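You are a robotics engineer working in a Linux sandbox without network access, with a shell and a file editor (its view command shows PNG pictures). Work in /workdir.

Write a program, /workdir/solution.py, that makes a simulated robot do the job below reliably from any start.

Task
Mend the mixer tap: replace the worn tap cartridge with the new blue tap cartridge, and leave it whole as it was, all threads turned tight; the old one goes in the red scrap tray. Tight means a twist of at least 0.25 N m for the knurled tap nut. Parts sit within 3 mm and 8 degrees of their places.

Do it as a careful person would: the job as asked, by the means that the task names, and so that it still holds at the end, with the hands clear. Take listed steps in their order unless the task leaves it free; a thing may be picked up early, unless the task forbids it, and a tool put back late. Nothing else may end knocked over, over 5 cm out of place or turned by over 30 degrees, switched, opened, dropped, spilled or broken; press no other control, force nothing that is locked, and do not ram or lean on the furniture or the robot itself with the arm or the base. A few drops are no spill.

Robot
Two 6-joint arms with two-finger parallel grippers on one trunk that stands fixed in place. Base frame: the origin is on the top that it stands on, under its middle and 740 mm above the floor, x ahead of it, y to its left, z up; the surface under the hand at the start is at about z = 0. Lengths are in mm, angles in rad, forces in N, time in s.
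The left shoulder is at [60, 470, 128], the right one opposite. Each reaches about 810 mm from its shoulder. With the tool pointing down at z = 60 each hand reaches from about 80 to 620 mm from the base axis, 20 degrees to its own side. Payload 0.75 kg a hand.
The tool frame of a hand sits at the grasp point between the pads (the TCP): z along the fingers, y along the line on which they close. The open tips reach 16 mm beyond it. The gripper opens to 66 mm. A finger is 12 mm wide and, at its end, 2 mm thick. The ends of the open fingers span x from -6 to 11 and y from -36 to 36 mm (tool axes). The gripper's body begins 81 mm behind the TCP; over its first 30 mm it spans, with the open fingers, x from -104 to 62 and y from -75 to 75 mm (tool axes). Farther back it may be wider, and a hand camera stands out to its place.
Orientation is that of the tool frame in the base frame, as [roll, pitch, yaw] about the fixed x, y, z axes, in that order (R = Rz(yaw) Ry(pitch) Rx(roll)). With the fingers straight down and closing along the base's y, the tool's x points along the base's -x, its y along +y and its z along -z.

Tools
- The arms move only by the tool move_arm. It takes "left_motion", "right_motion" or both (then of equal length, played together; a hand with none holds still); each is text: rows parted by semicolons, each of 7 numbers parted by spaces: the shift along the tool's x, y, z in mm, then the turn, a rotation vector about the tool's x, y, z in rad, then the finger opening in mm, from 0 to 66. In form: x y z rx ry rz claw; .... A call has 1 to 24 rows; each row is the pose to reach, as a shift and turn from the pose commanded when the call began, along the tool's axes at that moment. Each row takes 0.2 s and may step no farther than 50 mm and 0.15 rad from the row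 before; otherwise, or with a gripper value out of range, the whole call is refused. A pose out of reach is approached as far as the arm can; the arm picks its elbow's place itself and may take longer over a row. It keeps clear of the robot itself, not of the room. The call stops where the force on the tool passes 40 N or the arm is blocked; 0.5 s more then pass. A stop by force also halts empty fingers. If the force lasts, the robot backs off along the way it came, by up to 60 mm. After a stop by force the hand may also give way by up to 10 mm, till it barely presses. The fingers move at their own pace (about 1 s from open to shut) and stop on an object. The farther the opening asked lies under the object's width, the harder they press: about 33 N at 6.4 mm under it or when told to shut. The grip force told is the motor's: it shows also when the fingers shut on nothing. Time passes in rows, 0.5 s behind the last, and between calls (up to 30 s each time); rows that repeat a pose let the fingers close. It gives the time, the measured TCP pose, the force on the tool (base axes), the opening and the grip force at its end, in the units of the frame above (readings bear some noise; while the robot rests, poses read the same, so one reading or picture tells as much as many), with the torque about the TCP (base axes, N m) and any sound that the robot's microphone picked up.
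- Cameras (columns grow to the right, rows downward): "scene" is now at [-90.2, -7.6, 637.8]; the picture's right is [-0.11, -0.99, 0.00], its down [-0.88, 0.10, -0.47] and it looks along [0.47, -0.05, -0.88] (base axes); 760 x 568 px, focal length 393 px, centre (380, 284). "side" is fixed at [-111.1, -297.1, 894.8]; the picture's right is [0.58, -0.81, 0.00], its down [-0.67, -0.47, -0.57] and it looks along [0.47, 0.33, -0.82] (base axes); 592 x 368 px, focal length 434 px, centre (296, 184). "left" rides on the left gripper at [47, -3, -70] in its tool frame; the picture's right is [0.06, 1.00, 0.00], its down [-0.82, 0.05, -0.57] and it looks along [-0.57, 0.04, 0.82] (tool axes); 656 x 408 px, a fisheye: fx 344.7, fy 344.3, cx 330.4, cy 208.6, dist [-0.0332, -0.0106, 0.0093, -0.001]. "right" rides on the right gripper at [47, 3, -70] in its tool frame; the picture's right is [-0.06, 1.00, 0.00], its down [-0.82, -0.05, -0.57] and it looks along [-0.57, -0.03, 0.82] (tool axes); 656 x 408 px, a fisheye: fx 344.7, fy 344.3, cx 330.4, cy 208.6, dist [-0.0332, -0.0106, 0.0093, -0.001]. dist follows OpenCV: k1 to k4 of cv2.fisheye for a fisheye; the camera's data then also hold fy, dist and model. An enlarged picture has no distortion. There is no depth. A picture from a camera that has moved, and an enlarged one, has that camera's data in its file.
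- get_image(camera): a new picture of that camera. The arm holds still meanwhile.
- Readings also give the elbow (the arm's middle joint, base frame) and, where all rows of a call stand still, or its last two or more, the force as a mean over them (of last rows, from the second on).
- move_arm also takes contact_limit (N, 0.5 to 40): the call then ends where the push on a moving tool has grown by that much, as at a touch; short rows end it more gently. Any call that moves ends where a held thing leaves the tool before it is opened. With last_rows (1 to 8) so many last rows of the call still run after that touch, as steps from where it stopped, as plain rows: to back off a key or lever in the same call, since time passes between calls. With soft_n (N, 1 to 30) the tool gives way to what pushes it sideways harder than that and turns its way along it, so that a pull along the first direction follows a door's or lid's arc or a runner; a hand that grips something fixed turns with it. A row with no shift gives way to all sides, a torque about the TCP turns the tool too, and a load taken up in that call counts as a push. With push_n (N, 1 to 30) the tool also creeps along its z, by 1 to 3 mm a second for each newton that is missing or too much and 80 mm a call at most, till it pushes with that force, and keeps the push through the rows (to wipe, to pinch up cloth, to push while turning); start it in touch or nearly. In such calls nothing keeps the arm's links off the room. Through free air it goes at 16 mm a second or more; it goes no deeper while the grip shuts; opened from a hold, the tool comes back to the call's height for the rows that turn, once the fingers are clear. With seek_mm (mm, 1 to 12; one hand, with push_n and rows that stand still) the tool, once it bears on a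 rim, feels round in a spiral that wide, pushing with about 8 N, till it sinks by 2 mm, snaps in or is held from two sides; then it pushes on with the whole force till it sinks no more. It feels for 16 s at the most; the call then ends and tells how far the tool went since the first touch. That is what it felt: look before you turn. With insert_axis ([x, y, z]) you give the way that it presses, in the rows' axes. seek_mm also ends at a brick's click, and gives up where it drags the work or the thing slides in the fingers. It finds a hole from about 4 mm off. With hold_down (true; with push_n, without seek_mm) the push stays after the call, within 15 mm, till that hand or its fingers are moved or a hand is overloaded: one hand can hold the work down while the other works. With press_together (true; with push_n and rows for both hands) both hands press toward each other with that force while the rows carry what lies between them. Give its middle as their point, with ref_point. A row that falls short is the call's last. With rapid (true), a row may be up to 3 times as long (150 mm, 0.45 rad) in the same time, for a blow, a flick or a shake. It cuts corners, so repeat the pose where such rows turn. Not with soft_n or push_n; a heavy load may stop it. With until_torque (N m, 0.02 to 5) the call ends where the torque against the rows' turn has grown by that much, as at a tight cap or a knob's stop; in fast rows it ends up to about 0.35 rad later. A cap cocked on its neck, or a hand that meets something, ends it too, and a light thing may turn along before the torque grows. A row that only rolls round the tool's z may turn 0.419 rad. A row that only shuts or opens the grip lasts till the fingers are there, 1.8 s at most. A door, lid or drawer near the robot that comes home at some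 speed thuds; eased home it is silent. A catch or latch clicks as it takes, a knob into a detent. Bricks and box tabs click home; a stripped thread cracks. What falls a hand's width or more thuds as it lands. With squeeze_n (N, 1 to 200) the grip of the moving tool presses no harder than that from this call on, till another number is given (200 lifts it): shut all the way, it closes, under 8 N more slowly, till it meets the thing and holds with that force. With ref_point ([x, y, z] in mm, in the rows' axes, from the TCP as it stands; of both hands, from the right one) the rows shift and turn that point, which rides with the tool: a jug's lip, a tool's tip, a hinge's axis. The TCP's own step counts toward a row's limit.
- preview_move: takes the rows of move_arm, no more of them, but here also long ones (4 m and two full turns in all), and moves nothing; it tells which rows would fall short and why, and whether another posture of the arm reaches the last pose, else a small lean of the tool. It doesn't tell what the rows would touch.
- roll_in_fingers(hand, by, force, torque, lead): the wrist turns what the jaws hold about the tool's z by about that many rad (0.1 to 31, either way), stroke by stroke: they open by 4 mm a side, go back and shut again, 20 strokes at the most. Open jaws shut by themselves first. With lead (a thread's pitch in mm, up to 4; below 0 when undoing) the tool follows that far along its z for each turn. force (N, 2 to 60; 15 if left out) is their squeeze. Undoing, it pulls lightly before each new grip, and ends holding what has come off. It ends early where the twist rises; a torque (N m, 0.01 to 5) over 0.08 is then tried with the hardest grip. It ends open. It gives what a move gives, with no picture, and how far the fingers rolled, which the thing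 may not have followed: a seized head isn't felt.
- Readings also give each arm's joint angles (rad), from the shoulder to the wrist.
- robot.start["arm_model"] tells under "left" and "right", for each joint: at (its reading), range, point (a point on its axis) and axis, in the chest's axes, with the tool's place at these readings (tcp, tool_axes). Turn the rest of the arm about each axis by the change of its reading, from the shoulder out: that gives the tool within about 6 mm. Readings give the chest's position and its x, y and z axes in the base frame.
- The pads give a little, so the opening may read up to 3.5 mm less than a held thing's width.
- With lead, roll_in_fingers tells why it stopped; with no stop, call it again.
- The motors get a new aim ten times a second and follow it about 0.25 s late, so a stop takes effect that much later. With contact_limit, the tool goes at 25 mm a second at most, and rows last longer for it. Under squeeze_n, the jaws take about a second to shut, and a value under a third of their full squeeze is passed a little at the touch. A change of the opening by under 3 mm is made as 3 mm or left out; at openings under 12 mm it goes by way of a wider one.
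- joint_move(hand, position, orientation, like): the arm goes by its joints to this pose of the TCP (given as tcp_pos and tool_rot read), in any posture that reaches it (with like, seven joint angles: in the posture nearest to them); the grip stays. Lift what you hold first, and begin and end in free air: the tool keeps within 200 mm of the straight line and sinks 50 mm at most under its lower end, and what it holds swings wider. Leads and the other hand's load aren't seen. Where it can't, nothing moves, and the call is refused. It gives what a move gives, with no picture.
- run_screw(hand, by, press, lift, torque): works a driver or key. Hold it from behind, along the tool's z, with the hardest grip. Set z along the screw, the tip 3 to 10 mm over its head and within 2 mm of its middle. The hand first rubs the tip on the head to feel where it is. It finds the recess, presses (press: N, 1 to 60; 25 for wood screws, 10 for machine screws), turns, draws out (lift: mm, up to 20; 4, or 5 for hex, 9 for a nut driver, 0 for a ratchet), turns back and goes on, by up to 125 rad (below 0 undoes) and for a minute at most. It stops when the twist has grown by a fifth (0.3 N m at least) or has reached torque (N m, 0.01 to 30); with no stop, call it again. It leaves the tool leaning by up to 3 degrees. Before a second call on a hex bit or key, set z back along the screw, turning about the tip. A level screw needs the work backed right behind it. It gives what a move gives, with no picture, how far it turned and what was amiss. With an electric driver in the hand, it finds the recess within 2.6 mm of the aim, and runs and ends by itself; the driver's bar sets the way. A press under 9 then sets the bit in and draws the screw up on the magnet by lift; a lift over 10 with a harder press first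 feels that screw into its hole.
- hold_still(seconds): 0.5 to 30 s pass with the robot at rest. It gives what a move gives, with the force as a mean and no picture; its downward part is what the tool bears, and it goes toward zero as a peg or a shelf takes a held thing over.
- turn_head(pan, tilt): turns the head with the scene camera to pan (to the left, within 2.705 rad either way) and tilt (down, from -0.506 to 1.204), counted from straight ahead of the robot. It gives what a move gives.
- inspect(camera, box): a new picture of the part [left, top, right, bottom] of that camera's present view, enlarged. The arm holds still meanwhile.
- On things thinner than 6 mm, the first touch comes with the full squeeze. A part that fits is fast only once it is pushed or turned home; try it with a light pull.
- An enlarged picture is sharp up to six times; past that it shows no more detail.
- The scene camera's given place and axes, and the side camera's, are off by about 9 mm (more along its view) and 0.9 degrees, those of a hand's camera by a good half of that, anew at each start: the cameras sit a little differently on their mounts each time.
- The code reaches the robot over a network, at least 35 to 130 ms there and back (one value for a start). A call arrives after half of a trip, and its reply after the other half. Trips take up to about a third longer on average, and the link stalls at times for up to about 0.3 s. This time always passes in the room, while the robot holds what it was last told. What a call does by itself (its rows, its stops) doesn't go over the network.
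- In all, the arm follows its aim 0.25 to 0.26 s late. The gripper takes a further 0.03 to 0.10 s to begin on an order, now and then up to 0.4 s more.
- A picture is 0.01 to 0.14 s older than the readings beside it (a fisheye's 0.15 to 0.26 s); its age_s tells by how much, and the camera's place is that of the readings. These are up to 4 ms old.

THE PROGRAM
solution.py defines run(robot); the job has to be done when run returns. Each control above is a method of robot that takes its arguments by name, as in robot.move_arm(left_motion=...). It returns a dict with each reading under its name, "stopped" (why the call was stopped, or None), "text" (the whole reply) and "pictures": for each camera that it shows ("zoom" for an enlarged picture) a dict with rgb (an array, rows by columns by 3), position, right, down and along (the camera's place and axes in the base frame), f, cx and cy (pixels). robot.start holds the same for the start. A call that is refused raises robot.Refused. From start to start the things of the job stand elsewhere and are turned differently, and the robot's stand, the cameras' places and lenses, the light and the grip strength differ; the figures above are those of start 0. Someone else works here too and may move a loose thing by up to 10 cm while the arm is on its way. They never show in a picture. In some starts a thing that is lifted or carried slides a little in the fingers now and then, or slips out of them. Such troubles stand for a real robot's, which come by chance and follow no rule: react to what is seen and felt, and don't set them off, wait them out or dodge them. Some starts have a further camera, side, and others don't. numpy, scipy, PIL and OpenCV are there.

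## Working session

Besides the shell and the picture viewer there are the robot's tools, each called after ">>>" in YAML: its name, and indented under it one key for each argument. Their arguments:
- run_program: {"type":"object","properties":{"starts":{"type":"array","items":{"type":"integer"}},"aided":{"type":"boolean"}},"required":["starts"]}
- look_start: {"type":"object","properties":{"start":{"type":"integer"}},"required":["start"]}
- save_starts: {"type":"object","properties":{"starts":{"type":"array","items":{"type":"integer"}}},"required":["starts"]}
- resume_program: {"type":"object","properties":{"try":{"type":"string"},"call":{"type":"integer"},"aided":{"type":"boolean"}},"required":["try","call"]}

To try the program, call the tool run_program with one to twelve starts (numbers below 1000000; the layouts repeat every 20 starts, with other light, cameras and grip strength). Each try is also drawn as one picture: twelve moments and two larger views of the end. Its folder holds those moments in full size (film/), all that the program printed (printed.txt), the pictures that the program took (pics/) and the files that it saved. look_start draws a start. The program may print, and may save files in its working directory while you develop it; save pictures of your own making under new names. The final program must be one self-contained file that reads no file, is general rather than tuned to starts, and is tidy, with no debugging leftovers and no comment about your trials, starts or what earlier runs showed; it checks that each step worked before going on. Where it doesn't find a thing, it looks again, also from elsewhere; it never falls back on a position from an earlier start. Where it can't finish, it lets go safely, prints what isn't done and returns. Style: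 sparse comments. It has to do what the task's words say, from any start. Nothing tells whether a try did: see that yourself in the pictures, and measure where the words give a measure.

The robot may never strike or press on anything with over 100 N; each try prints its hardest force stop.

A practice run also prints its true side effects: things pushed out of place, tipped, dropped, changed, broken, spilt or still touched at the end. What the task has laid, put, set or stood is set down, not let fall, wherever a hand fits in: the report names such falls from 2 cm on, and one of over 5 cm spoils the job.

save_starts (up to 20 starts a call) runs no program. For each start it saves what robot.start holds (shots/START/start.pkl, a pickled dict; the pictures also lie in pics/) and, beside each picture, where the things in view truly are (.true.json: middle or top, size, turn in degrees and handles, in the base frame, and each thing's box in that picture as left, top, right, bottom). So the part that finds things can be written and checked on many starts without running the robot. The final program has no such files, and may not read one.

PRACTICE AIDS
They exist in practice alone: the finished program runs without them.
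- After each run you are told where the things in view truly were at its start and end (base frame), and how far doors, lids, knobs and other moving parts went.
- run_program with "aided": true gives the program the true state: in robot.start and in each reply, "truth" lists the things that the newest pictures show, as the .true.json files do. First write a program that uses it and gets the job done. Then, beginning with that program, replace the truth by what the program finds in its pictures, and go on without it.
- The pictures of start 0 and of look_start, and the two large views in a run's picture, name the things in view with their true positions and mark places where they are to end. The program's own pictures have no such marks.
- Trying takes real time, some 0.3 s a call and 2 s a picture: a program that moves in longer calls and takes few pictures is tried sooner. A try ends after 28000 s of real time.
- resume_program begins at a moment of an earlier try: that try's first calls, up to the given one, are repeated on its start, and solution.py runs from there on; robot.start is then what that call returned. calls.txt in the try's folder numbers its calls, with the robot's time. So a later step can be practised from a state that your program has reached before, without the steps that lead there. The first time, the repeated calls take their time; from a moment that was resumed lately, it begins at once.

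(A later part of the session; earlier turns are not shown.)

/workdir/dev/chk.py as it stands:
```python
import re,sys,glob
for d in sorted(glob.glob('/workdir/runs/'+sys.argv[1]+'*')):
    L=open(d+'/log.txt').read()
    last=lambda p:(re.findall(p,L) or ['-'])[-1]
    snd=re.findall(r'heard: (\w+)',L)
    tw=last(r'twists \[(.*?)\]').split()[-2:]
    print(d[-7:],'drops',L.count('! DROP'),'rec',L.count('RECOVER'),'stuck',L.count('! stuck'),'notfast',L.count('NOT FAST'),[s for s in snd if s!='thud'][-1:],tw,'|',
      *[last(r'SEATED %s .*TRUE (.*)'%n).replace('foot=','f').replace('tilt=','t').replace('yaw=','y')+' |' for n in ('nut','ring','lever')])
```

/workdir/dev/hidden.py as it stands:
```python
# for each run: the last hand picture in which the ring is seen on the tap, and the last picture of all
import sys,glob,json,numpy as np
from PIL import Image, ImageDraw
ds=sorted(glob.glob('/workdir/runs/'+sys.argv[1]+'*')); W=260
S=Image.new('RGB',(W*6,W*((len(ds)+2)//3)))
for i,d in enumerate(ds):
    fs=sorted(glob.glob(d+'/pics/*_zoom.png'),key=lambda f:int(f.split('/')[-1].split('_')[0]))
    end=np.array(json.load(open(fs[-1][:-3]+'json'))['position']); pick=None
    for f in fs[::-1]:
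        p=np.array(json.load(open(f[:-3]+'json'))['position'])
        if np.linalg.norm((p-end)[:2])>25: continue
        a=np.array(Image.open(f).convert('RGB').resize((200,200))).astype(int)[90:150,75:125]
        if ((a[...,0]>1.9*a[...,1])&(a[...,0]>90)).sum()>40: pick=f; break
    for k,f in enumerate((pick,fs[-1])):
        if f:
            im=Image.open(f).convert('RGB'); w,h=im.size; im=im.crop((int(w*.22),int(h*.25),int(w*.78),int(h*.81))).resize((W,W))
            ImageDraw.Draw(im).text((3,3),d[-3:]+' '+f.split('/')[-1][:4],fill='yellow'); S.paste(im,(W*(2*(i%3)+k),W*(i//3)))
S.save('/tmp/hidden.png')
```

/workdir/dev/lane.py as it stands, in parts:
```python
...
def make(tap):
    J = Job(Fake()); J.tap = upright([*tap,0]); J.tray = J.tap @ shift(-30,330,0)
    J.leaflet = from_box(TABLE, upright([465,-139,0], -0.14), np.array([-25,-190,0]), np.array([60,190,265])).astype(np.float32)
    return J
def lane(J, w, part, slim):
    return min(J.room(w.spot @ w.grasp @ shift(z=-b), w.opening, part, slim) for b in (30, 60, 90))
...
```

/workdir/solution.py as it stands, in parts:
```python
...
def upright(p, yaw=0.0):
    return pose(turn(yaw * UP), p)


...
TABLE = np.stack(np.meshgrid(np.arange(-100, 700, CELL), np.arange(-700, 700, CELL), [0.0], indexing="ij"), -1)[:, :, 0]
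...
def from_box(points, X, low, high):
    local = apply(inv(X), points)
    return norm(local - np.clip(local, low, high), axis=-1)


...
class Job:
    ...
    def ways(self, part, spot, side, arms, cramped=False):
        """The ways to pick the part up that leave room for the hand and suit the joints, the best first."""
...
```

View /workdir/runs/081_start544/film.png

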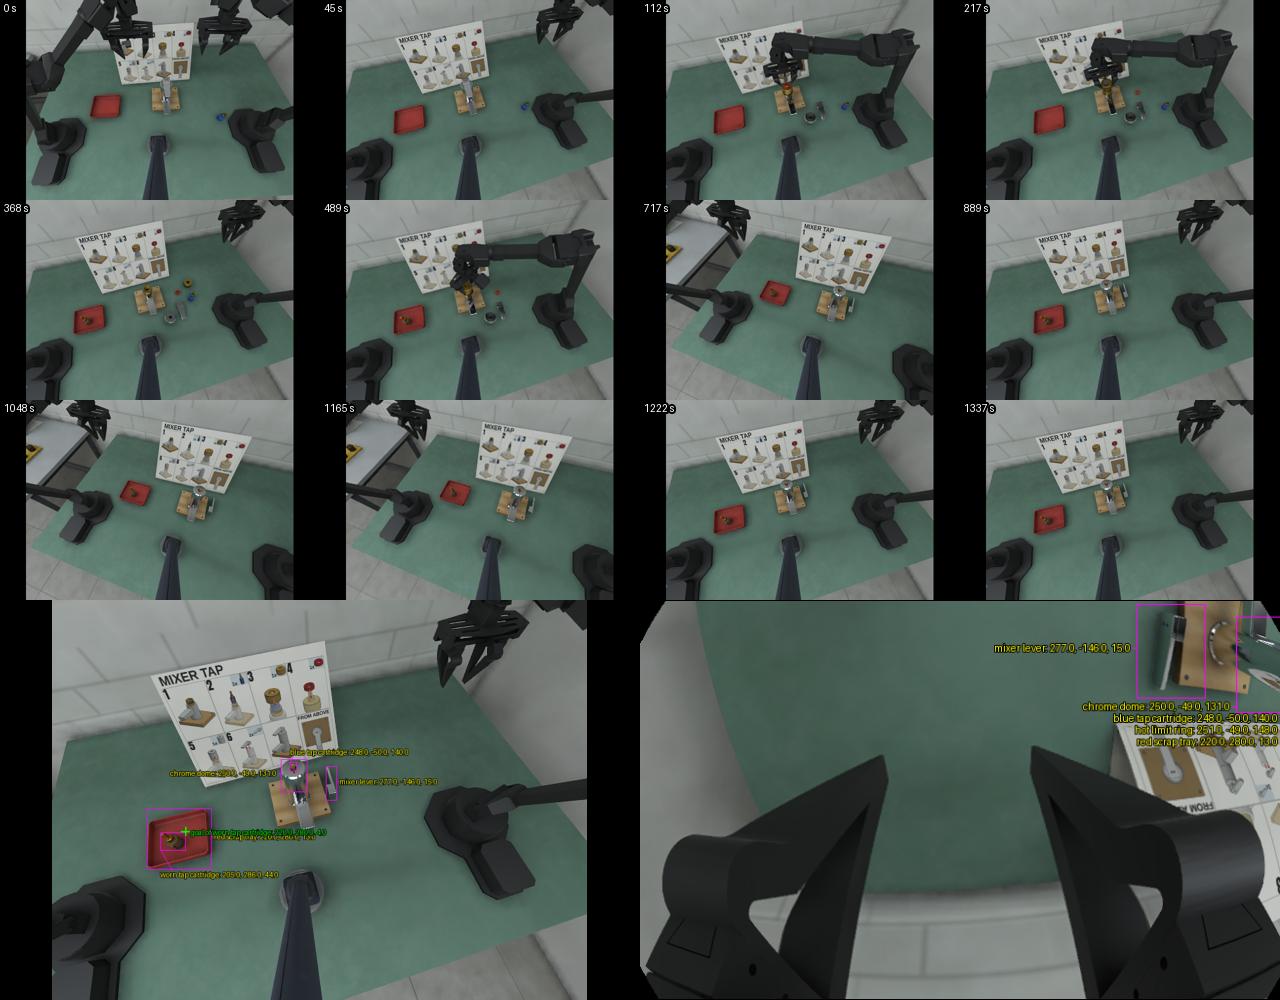

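View /workdir/runs/081_start549/film.png

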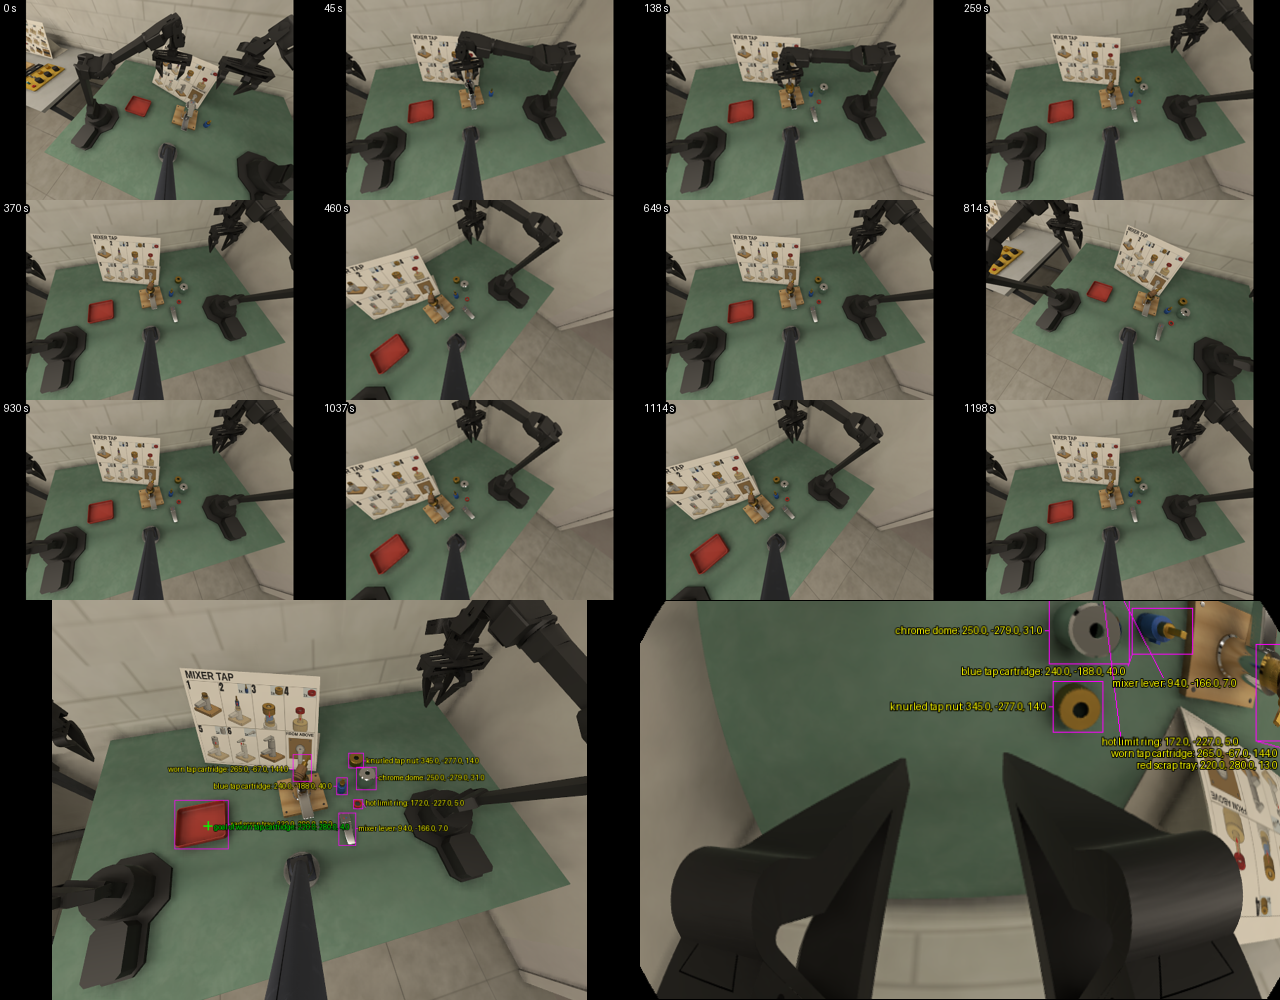

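```bash
cd /workdir && cat > /tmp/q.py <<'E'
import sys
exec(open('/workdir/dev/lane.py').read().split("if __name__")[0])
for base in (385, 400, 420, 440):
    J = make((250,-50)); worn,nut,ring,dome,lever,new = J.parts; J.stack=[new,nut,ring,dome]
    J.leaflet = from_box(TABLE, upright([base,3,0], 0.035), np.array([0,-190,0]), np.array([120,190,265])).astype(np.float32)
    X = upright([243.5,-132.7,0], np.radians(179.3))
    for c in (False, True):
        W = list(J.ways(lever, X, 3, J.arms, c))
        L = J.leaflet; J.leaflet = L*0+300
        free = [round(float(lane(J,w,lever,c)),1) for w in W[:6]]; J.leaflet = L
        print(base, c, len(W), [round(float(lane(J,w,lever,c)),1) for w in W[:6]], free)
E
timeout 60 python /tmp/q.py; cp dev/final_v19.py solution.py; python -m py_compile solution.py; awk 'length>120' solution.py | wc -l; grep -n "say(\|pickle\|open(" solution.py
```

```text
385 False 0 [] []
385 True 8 [7.5, 7.5, 3.8, 3.8, 0.0, 0.0] [7.5, 7.5, 10.3, 10.3, 11.3, 8.6]
400 False 0 [] []
400 True 12 [10.3, 10.3, 7.5, 13.2, 0.0, 0.0] [10.3, 10.3, 7.5, 13.2, 14.0, 14.0]
420 False 0 [] []
420 True 20 [10.3, 10.3, 7.5, 13.2, 4.8, 4.8] [10.3, 10.3, 7.5, 13.2, 14.0, 14.0]
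440 False 0 [] []
440 True 44 [15.3, 10.3, 0.0, 0.0, 15.3, 10.3] [15.3, 10.3, 16.1, 16.1, 15.3, 10.3]
0
```

```bash
cd /workdir && n=$(grep -n "RECOVER lever the lever is out of reach" runs/081_start544/log.txt | head -1 | cut -d: -f1); sed -n "$((n-45)),${n}p" runs/081_start544/log.txt | cut -c1-130; cmp solution.py dev/final_v19.py && echo final_v19
```

```text
  #530 t=623.7 r 1 [-0.19 -0.09  3.36  0.   -0.    0.   46.  ]  p=[172.0, -206.9, 51.9] w=46.1 g=0.0 F=[-0.2, 0.6, 1.7] T=[-0.09, 
  #531 t=624.5 r 1 [ 0.38  0.8   2.48  0.    0.01 -0.01 46.  ]  p=[171.6, -206.7, 48.2] w=46.1 g=0.1 F=[-0.9, 0.0, 2.0] T=[-0.12, 
  #532 pic {'camera': 'right', 'box': [110, 0, 550, 240]}
   on table lever [172.5 -199.3 1.3 | 0.8 0.0 1.0] 0.7 
  #533 t=626.1 r 2 [-0.94  1.35 12.11 -0.01  0.01 -0.   46.  ]  p=[174.4, -204.7, 37.8] w=46.1 g=0.0 F=[-0.2, 0.6, 2.2] T=[-0.13, 
  #534 t=626.9 r 1 [-0.15 -0.79  8.37  0.    0.   -0.   46.  ]  p=[176.3, -205.1, 29.2] w=46.1 g=0.1 F=[-0.4, 0.0, 2.8] T=[-0.1, 0
  #535 t=627.7 r 1 [ 0.08 -0.47  3.56  0.    0.   -0.   46.  ]  p=[176.9, -205.5, 25.8] w=46.1 g=0.1 F=[-1.3, 1.1, 2.9] T=[-0.13, 
  #536 t=628.5 r 1 [ 0.02 -0.07  2.08 -0.   -0.   -0.   46.  ]  p=[177.1, -205.4, 24.1] w=46.1 g=0.0 F=[0.2, 0.9, 2.7] T=[-0.08, 0
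  #537 pic {'camera': 'right', 'box': [110, 0, 550, 240]}
   on table lever [172.8 -199.4 -0.0 | 1.4 0.3 1.1] 0.6 
  #538 t=629.8 r 1 [-0.31 -0.27  1.81  0.    0.01 -0.   46.  ]  p=[177.4, -206.3, 22.3] w=46.1 g=0.1 F=[-0.7, -0.3, 2.6] T=[-0.15,
  #539 t=631.0 r 2 [ 0.  0.  0.  0.  0.  0. 20.]  p=[177.2, -206.8, 21.2] w=31.3 g=33.0 F=[0.0, -1.5, 4.6] T=[0.1, 0.04, 0.02] 
  #540 t=632.8 r 6 [ -5.61  -1.28 -29.35   0.    -0.     0.    20.  ]  p=[177.0, -212.2, 43.0] w=31.3 g=33.2 F=[-1.1, -0.2, -4.8] 
  #541 pic {'camera': 'right', 'box': [110, 0, 550, 240]}
   in hand lever [0.3 0.1 1.5 | -2.4 -0.3 -0.7] 0.57 at [-81.2 -155.6 26.1 | -11.9 1.4 -0.4]  [0.49, 0.57]
! DROP lever [0.9 -15.5 224.0 | -1.9 -0.6 179.6] 0.0
  #542 t=637.6 r 17 [-112.75  134.44 -169.97   -0.02    0.2     0.01   20.  ]  p=[251.0, -64.2, 228.3] w=20.3 g=0.0 F=[-2.8, -6.2,
! RECOVER lever the lever slipped out of the fingers [-4.1 -8.7 227.4 | -1.5 0.2 -179.7]
  #543 t=640.0 r 2 [ 0.  0.  0.  0.  0.  0. 66.]  p=[251.9, -64.8, 228.5] w=65.9 g=0.0 F=[0.1, -0.2, 0.1] T=[0.07, 0.0, 0.01] 
  #544 t=641.0 r 2 [ 0.87  0.64  0.18 -0.    0.   -0.   66.  ]  p=[252.2, -63.5, 228.9] w=65.9 g=0.0 F=[-3.5, -7.9, -3.2] T=[0.1, 
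  #545 t=642.0 r 2 [  0.43  -0.59 -22.37  -0.     0.     0.    66.  ]  p=[252.1, -63.7, 251.2] w=65.9 g=0.0 F=[-3.1, -7.1, -3.9] T
  #546 t=643.0 r 2 [-3.05  8.35 -0.41  0.01 -0.03  0.01 66.  ]  p=[256.1, -55.5, 252.7] w=65.9 g=0.0 F=[-3.0, -7.2, -4.9] T=[0.15,
  #547 pic {'camera': 'right', 'box': [110, 0, 550, 240]}
   sight jump [ 0.25 -0.17  0.01]
   SEATED lever [-0.0 -3.1 -4.9 | 0.1 0.0 -1.7] 0.39 
  #548 t=650.5 r 16 [ -14.91 -360.96  -35.11   -0.01    0.02    0.02   66.  ]  p=[279.9, -412.9, 296.0] w=65.9 g=0.0 F=[3.9, 1.2, 
  #549 t=651.5 r turn_head  {'pan': -0.25, 'tilt': 1.1} p=[279.8, -412.9, 295.9] w=65.9 g=0.0 F=[3.8, 1.1, 3.3] T=[0.0, -0.1, 0.01
  #550 t=652.6 r hold_still  {'seconds': 0.5} p=[279.7, -413.0, 295.9] w=65.9 g=0.1 F=[3.5, 0.8, 2.8] T=[-0.03, -0.13, -0.04] 
  #551 pic {'camera': 'scene'}
  #552 pic {'camera': 'scene', 'box': [342, 220, 447, 299]}
search lever [ 268.64 -147.81   20.  ] 0.02 0.21 0.39 0.32 0.55 0.31 [243.5 -132.7 0.0 | 0.0 0.0 179.3] 
search lever [ 268.64 -147.81   20.  ] 0.15 0.17 0.16 0.18 0.39 0.21 [237.4 -128.3 13.2 | -0.1 -6.5 178.4] 
  #553 pic {'camera': 'scene', 'box': [454, 265, 560, 344]}
search lever [ 117.47 -327.07   20.  ] 0.02 0.00 0.00 0.07 0.00 0.00 [100.9 -379.3 0.0 | 0.0 0.0 46.1] 
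  #554 pic {'camera': 'scene', 'box': [140, 306, 243, 383]}
search lever [189.59 257.24  20.  ] 0.02 0.00 0.00 0.00 0.00 0.00 [197.5 243.7 4.0 | 0.0 0.0 -82.9] 
  #555 t=715.5 r turn_head  {'pan': 0.35, 'tilt': 1.1} p=[276.7, -413.9, 296.6] w=65.9 g=0.1 F=[0.0, -0.4, -0.7] T=[0.03, -0.09, -
  #556 t=716.5 r hold_still  {'seconds': 0.5} p=[276.6, -413.9, 296.6] w=65.9 g=0.0 F=[0.2, 0.3, -0.3] T=[0.06, -0.12, 0.0] 
  #557 pic {'camera': 'scene'}
  #558 pic {'camera': 'scene', 'box': [475, 263, 579, 341]}
search lever [ 270.71 -146.56   20.  ] 0.02 0.20 0.36 0.24 0.55 0.29 [247.1 -130.6 0.0 | 0.0 0.0 177.7] 
search lever [ 270.71 -146.56   20.  ] 0.15 0.12 0.17 0.16 0.38 0.22 [241.2 -123.3 14.2 | 0.1 -9.9 176.8] 
  #559 t=748.3 r turn_head  {'pan': -0.25, 'tilt': 1.1} p=[276.3, -414.1, 296.6] w=65.9 g=0.0 F=[0.2, 0.2, 0.3] T=[0.03, -0.01, -0
  #560 t=749.4 r hold_still  {'seconds': 0.5} p=[276.3, -414.1, 296.6] w=65.9 g=0.0 F=[0.2, 0.3, -0.7] T=[0.01, -0.02, 0.05] 
  #561 pic {'camera': 'scene'}
! RECOVER lever the lever is out of reach [23.4 -360.1 295.8 | 0.4 0.7 178.7]
final_v19
```

>>> run_program:
  starts: [600,601,603,605,606,608,609,611,612,614,615,617]

```text
start 600: the program ran to its end; ended at 587 s after 511 calls; force stops 0; side effects: none; picture: runs/082_start600/film.png
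truly, at the start (base frame, mm): blue tap cartridge middle [213.0, -172.0, 40.0], turned -172.0 degrees; chrome dome middle [350.0, -150.0, 131.0], turned -90.0 degrees; mixer lever middle [316.0, -150.0, 178.0], turned -90.0 degrees; red scrap tray top [320.0, 180.0, 4.0], turned -90.0 degrees; red scrap tray middle [320.0, 180.0, 13.0], turned -90.0 degrees; mixer tap leaflet middle [592.0, -28.0, 133.0], turned -107.0 degrees
truly, at the end (base frame, mm): blue tap cartridge middle [348.0, -150.0, 140.0], turned -89.0 degrees; chrome dome middle [350.0, -150.0, 131.0], turned -90.0 degrees; mixer lever middle [316.0, -150.0, 178.0], turned -90.0 degrees; worn tap cartridge middle [308.0, 188.0, 44.0], turned -89.0 degrees; red scrap tray top [320.0, 180.0, 4.0], turned -90.0 degrees; red scrap tray middle [320.0, 180.0, 13.0], turned -90.0 degrees
The tap is mended and the worn cartridge is in the tray.

start 601: the program ran to its end; ended at 589 s after 486 calls; force stops 0; side effects: none; picture: runs/082_start601/film.png
truly, at the start (base frame, mm): blue tap cartridge middle [260.0, -246.0, 40.0], turned 42.0 degrees; chrome dome middle [300.0, -100.0, 131.0], turned -90.0 degrees; mixer lever middle [266.0, -100.0, 178.0], turned -90.0 degrees; red scrap tray top [270.0, 230.0, 4.0], turned -90.0 degrees; mixer tap leaflet middle [497.0, 7.0, 133.0], turned -94.0 degrees; red scrap tray middle [270.0, 230.0, 13.0], turned -90.0 degrees
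truly, at the end (base frame, mm): blue tap cartridge middle [298.0, -100.0, 140.0], turned -89.0 degrees; chrome dome middle [300.0, -99.0, 131.0], turned -89.0 degrees; mixer lever middle [266.0, -100.0, 178.0], turned -90.0 degrees; worn tap cartridge middle [261.0, 246.0, 44.0], turned -89.0 degrees; red scrap tray top [270.0, 230.0, 4.0], turned -90.0 degrees; red scrap tray middle [270.0, 230.0, 13.0], turned -90.0 degrees
The tap is mended and the worn cartridge is in the tray.

start 603: the program ran to its end; ended at 709 s after 573 calls; force stops 0; side effects: none; picture: runs/082_start603/film.png
truly, at the start (base frame, mm): blue tap cartridge middle [104.0, -254.0, 40.0], turned -64.0 degrees; chrome dome middle [250.0, -50.0, 131.0], turned -90.0 degrees; mixer lever middle [215.0, -50.0, 178.0], turned -90.0 degrees; red scrap tray top [220.0, 280.0, 4.0], turned -90.0 degrees; mixer tap leaflet middle [470.0, -128.0, 133.0], turned -103.0 degrees; red scrap tray middle [220.0, 280.0, 13.0], turned -90.0 degrees
truly, at the end (base frame, mm): blue tap cartridge middle [248.0, -50.0, 140.0], turned -88.0 degrees; chrome dome middle [250.0, -50.0, 131.0], turned -90.0 degrees; mixer lever middle [215.0, -50.0, 178.0], turned -90.0 degrees; worn tap cartridge middle [207.0, 296.0, 44.0], turned -90.0 degrees; red scrap tray top [220.0, 280.0, 4.0], turned -90.0 degrees; red scrap tray middle [220.0, 280.0, 13.0], turned -90.0 degrees; mixer tap leaflet middle [470.0, -128.0, 133.0], turned -103.0 degrees
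The tap is mended and the worn cartridge is in the tray.

start 605: the program ran to its end; ended at 575 s after 512 calls; force stops 0; side effects: none; picture: runs/082_start605/film.png
truly, at the start (base frame, mm): blue tap cartridge middle [127.0, -115.0, 40.0], turned 137.0 degrees; chrome dome middle [250.0, -150.0, 131.0], turned -90.0 degrees; mixer lever middle [216.0, -150.0, 178.0], turned -90.0 degrees; red scrap tray top [220.0, 180.0, 4.0], turned -90.0 degrees; mixer tap leaflet middle [474.0, -280.0, 133.0], turned -100.0 degrees; red scrap tray middle [220.0, 180.0, 13.0], turned -90.0 degrees
truly, at the end (base frame, mm): blue tap cartridge middle [248.0, -150.0, 140.0], turned -89.0 degrees; chrome dome middle [249.0, -150.0, 131.0], turned -89.0 degrees; mixer lever middle [216.0, -150.0, 178.0], turned -90.0 degrees; worn tap cartridge middle [214.0, 203.0, 44.0], turned -89.0 degrees; red scrap tray top [220.0, 180.0, 4.0], turned -90.0 degrees; mixer tap leaflet middle [474.0, -280.0, 133.0], turned -100.0 degrees; red scrap tray middle [220.0, 180.0, 13.0], turned -90.0 degrees
The tap is mended and the worn cartridge is in the tray.

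start 606: the program ran to its end; ended at 575 s after 478 calls; force stops 0; side effects: none; picture: runs/082_start606/film.png
truly, at the start (base frame, mm): blue tap cartridge middle [178.0, -224.0, 40.0], turned -26.0 degrees; chrome dome middle [200.0, -100.0, 131.0], turned -90.0 degrees; mixer lever middle [166.0, -100.0, 178.0], turned -90.0 degrees; red scrap tray top [170.0, 230.0, 4.0], turned -90.0 degrees; mixer tap leaflet middle [428.0, -59.0, 133.0], turned -83.0 degrees; red scrap tray middle [170.0, 230.0, 13.0], turned -90.0 degrees
truly, at the end (base frame, mm): blue tap cartridge middle [198.0, -100.0, 140.0], turned -89.0 degrees; chrome dome middle [200.0, -100.0, 131.0], turned -89.0 degrees; mixer lever middle [166.0, -100.0, 178.0], turned -90.0 degrees; worn tap cartridge middle [151.0, 242.0, 44.0], turned -91.0 degrees; red scrap tray top [170.0, 230.0, 4.0], turned -90.0 degrees; red scrap tray middle [170.0, 230.0, 13.0], turned -90.0 degrees; mixer tap leaflet middle [428.0, -59.0, 133.0], turned -83.0 degrees
The tap is mended and the worn cartridge is in the tray.

start 608: the program ran to its end; ended at 687 s after 564 calls; force stops 0; side effects: none; picture: runs/082_start608/film.png
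truly, at the start (base frame, mm): blue tap cartridge middle [232.0, -306.0, 40.0], turned -105.0 degrees; chrome dome middle [250.0, -50.0, 131.0], turned -90.0 degrees; mixer lever middle [216.0, -50.0, 178.0], turned -90.0 degrees; red scrap tray top [220.0, 280.0, 4.0], turned -90.0 degrees; mixer tap leaflet middle [511.0, -173.0, 133.0], turned -95.0 degrees; red scrap tray middle [220.0, 280.0, 13.0], turned -90.0 degrees
truly, at the end (base frame, mm): blue tap cartridge middle [248.0, -50.0, 140.0], turned -90.0 degrees; chrome dome middle [250.0, -50.0, 131.0], turned -90.0 degrees; mixer lever middle [216.0, -50.0, 178.0], turned -90.0 degrees; worn tap cartridge middle [205.0, 290.0, 44.0], turned -90.0 degrees; red scrap tray top [220.0, 280.0, 4.0], turned -90.0 degrees; red scrap tray middle [220.0, 280.0, 13.0], turned -90.0 degrees; mixer tap leaflet middle [511.0, -173.0, 133.0], turned -95.0 degrees
The tap is mended and the worn cartridge is in the tray.

start 609: the program ran to its end; ended at 603 s after 496 calls; force stops 0; side effects: none; picture: runs/082_start609/film.png
truly, at the start (base frame, mm): blue tap cartridge middle [240.0, -189.0, 40.0], turned 80.0 degrees; chrome dome middle [250.0, -50.0, 131.0], turned -90.0 degrees; mixer lever middle [215.0, -50.0, 178.0], turned -90.0 degrees; red scrap tray top [220.0, 280.0, 4.0], turned -90.0 degrees; mixer tap leaflet middle [496.0, 47.0, 133.0], turned -109.0 degrees; red scrap tray middle [220.0, 280.0, 13.0], turned -90.0 degrees
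truly, at the end (base frame, mm): blue tap cartridge middle [248.0, -50.0, 140.0], turned -90.0 degrees; chrome dome middle [250.0, -50.0, 131.0], turned -91.0 degrees; mixer lever middle [215.0, -50.0, 178.0], turned -90.0 degrees; worn tap cartridge middle [206.0, 286.0, 44.0], turned -89.0 degrees; red scrap tray top [220.0, 280.0, 4.0], turned -90.0 degrees; red scrap tray middle [220.0, 280.0, 13.0], turned -90.0 degrees
The tap is mended and the worn cartridge is in the tray.

start 611: the program ran to its end; ended at 549 s after 483 calls; force stops 0; side effects: none; picture: runs/082_start611/film.png
truly, at the start (base frame, mm): blue tap cartridge middle [324.0, -282.0, 40.0], turned 14.0 degrees; chrome dome middle [250.0, -50.0, 131.0], turned -90.0 degrees; mixer lever middle [216.0, -50.0, 178.0], turned -90.0 degrees; red scrap tray top [220.0, 280.0, 4.0], turned -90.0 degrees; mixer tap leaflet middle [529.0, 25.0, 133.0], turned -83.0 degrees; red scrap tray middle [220.0, 280.0, 13.0], turned -90.0 degrees
truly, at the end (base frame, mm): blue tap cartridge middle [248.0, -50.0, 140.0], turned -89.0 degrees; chrome dome middle [250.0, -50.0, 131.0], turned -90.0 degrees; mixer lever middle [216.0, -50.0, 178.0], turned -90.0 degrees; worn tap cartridge middle [207.0, 289.0, 44.0], turned -91.0 degrees; red scrap tray top [220.0, 280.0, 4.0], turned -90.0 degrees; red scrap tray middle [220.0, 280.0, 13.0], turned -90.0 degrees
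The tap is mended and the worn cartridge is in the tray.

start 612: the program ran to its end; ended at 591 s after 495 calls; force stops 0; side effects: none; picture: runs/082_start612/film.png
truly, at the start (base frame, mm): blue tap cartridge middle [252.0, -271.0, 40.0], turned 23.0 degrees; chrome dome middle [250.0, -50.0, 131.0], turned -90.0 degrees; mixer lever middle [215.0, -50.0, 178.0], turned -90.0 degrees; red scrap tray top [220.0, 280.0, 4.0], turned -90.0 degrees; mixer tap leaflet middle [521.0, 1.0, 133.0], turned -101.0 degrees; red scrap tray middle [220.0, 280.0, 13.0], turned -90.0 degrees
truly, at the end (base frame, mm): blue tap cartridge middle [248.0, -50.0, 140.0], turned -89.0 degrees; chrome dome middle [250.0, -49.0, 131.0], turned -91.0 degrees; mixer lever middle [215.0, -50.0, 178.0], turned -90.0 degrees; worn tap cartridge middle [207.0, 302.0, 44.0], turned -90.0 degrees; red scrap tray top [220.0, 280.0, 4.0], turned -90.0 degrees; red scrap tray middle [220.0, 280.0, 13.0], turned -90.0 degrees
The tap is mended and the worn cartridge is in the tray.

start 614: the program ran to its end; ended at 595 s after 507 calls; force stops 0; side effects: none; picture: runs/082_start614/film.png
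truly, at the start (base frame, mm): blue tap cartridge middle [196.0, -172.0, 40.0], turned 154.0 degrees; chrome dome middle [350.0, -150.0, 131.0], turned -90.0 degrees; mixer lever middle [316.0, -150.0, 178.0], turned -90.0 degrees; red scrap tray top [320.0, 180.0, 4.0], turned -90.0 degrees; mixer tap leaflet middle [571.0, -245.0, 133.0], turned -88.0 degrees; red scrap tray middle [320.0, 180.0, 13.0], turned -90.0 degrees
truly, at the end (base frame, mm): blue tap cartridge middle [348.0, -149.0, 140.0], turned -90.0 degrees; chrome dome middle [350.0, -150.0, 131.0], turned -90.0 degrees; mixer lever middle [316.0, -150.0, 178.0], turned -89.0 degrees; worn tap cartridge middle [305.0, 187.0, 44.0], turned -91.0 degrees; red scrap tray top [320.0, 180.0, 4.0], turned -90.0 degrees; red scrap tray middle [320.0, 180.0, 13.0], turned -90.0 degrees; mixer tap leaflet middle [571.0, -245.0, 133.0], turned -88.0 degrees
The tap is mended and the worn cartridge is in the tray.

start 615: the program ran to its end; ended at 587 s after 493 calls; force stops 0; side effects: none; picture: runs/082_start615/film.png
truly, at the start (base frame, mm): blue tap cartridge middle [188.0, -230.0, 40.0], turned 60.0 degrees; chrome dome middle [200.0, -100.0, 131.0], turned -90.0 degrees; mixer lever middle [166.0, -100.0, 178.0], turned -90.0 degrees; red scrap tray top [170.0, 230.0, 4.0], turned -90.0 degrees; mixer tap leaflet middle [466.0, -139.0, 133.0], turned -98.0 degrees; red scrap tray middle [170.0, 230.0, 13.0], turned -90.0 degrees
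truly, at the end (base frame, mm): blue tap cartridge middle [198.0, -99.0, 140.0], turned -89.0 degrees; chrome dome middle [200.0, -101.0, 131.0], turned -90.0 degrees; mixer lever middle [166.0, -100.0, 178.0], turned -90.0 degrees; worn tap cartridge middle [154.0, 245.0, 44.0], turned -90.0 degrees; red scrap tray top [170.0, 230.0, 4.0], turned -90.0 degrees; red scrap tray middle [170.0, 230.0, 13.0], turned -90.0 degrees; mixer tap leaflet middle [466.0, -139.0, 133.0], turned -98.0 degrees
The tap is mended and the worn cartridge is in the tray.

start 617: the program ran to its end; ended at 541 s after 472 calls; force stops 0; side effects: none; picture: runs/082_start617/film.png
truly, at the start (base frame, mm): blue tap cartridge middle [221.0, -261.0, 40.0], turned -63.0 degrees; chrome dome middle [250.0, -50.0, 131.0], turned -90.0 degrees; mixer lever middle [216.0, -50.0, 178.0], turned -90.0 degrees; red scrap tray top [220.0, 280.0, 4.0], turned -90.0 degrees; mixer tap leaflet middle [483.0, -84.0, 133.0], turned -70.0 degrees; red scrap tray middle [220.0, 280.0, 13.0], turned -90.0 degrees
truly, at the end (base frame, mm): blue tap cartridge middle [248.0, -50.0, 140.0], turned -90.0 degrees; chrome dome middle [250.0, -51.0, 131.0], turned -90.0 degrees; mixer lever middle [216.0, -50.0, 178.0], turned -90.0 degrees; worn tap cartridge middle [218.0, 282.0, 44.0], turned -90.0 degrees; red scrap tray top [220.0, 280.0, 4.0], turned -90.0 degrees; red scrap tray middle [220.0, 280.0, 13.0], turned -90.0 degrees; mixer tap leaflet middle [483.0, -84.0, 133.0], turned -70.0 degrees
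The tap is mended and the worn cartridge is in the tray.
```

```bash
cd /workdir && python dev/chk.py 082; python dev/hidden.py 082; for d in runs/082_*; do echo $d turn_head at: $(grep turn_head $d/calls.txt | awk '$1>34{printf "%s ", $1}'); done
```

```text
runs/082_start600 turn_head at:
runs/082_start601 turn_head at: 270 275
runs/082_start603 turn_head at: 299 303
runs/082_start605 turn_head at:
runs/082_start606 turn_head at:
runs/082_start608 turn_head at:
runs/082_start609 turn_head at:
runs/082_start611 turn_head at:
runs/082_start612 turn_head at:
runs/082_start614 turn_head at:
runs/082_start615 turn_head at:
runs/082_start617 turn_head at:Traceback (most recent call last):
  File "/workdir/dev/chk.py", line 3, in <module>
    L=open(d+'/log.txt').read()
      ~~~~^^^^^^^^^^^^^^
FileNotFoundError: [Errno 2] No such file or directory: '/workdir/runs/082_start600/log.txt'
```

View /tmp/hidden.png

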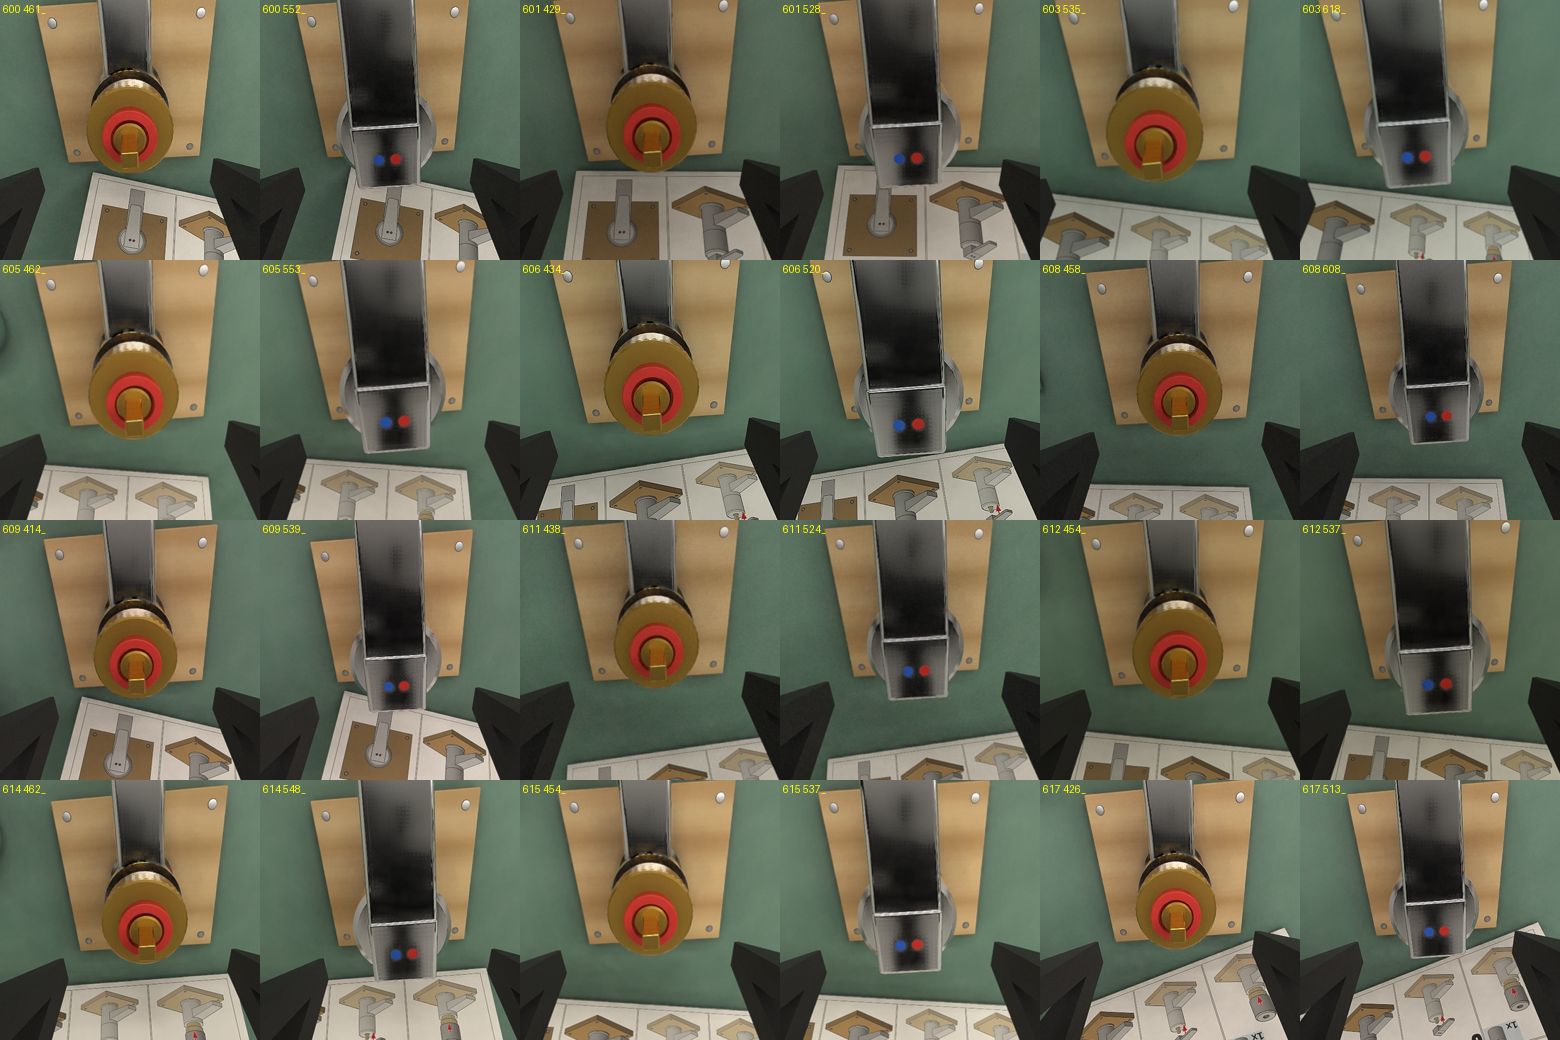

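```bash
cd /workdir && cat > /tmp/m.py <<'E'
import glob, cv2, numpy as np, re
def pics(s):
    calls=[l.split() for l in open(f'runs/082_start{s}/calls.txt') if l[0].isdigit()]
    nums=[int(c[0]) for c in calls if c[3] in ('inspect','get_image')]
    files=sorted(f for f in glob.glob(f'runs/082_start{s}/pics/*.png') if '/000_' not in f)
    return list(zip(nums,files))
rows=[]
for s,at in ((601,270),(603,299)):
    P=pics(s); k=max(i for i,(n,_) in enumerate(P) if n<at)
    sel=P[k-4:k+8]
    ims=[]
    for n,f in sel:
        im=cv2.resize(cv2.imread(f),(300,190)); cv2.putText(im,f'{s} #{n}',(3,14),0,0.5,(0,255,255),1); ims.append(im)
    rows+= [np.hstack(ims[:6]),np.hstack(ims[6:])]
P=pics(608)[-24:]
ims=[]
for n,f in P:
    im=cv2.resize(cv2.imread(f),(300,190)); cv2.putText(im,f'608 #{n}',(3,14),0,0.5,(0,255,255),1); ims.append(im)
rows+=[np.hstack(ims[i:i+6]) for i in range(0,24,6)]
cv2.imwrite('/tmp/inc.png',np.vstack(rows))
E
python /tmp/m.py
```

```text
(no output)
```

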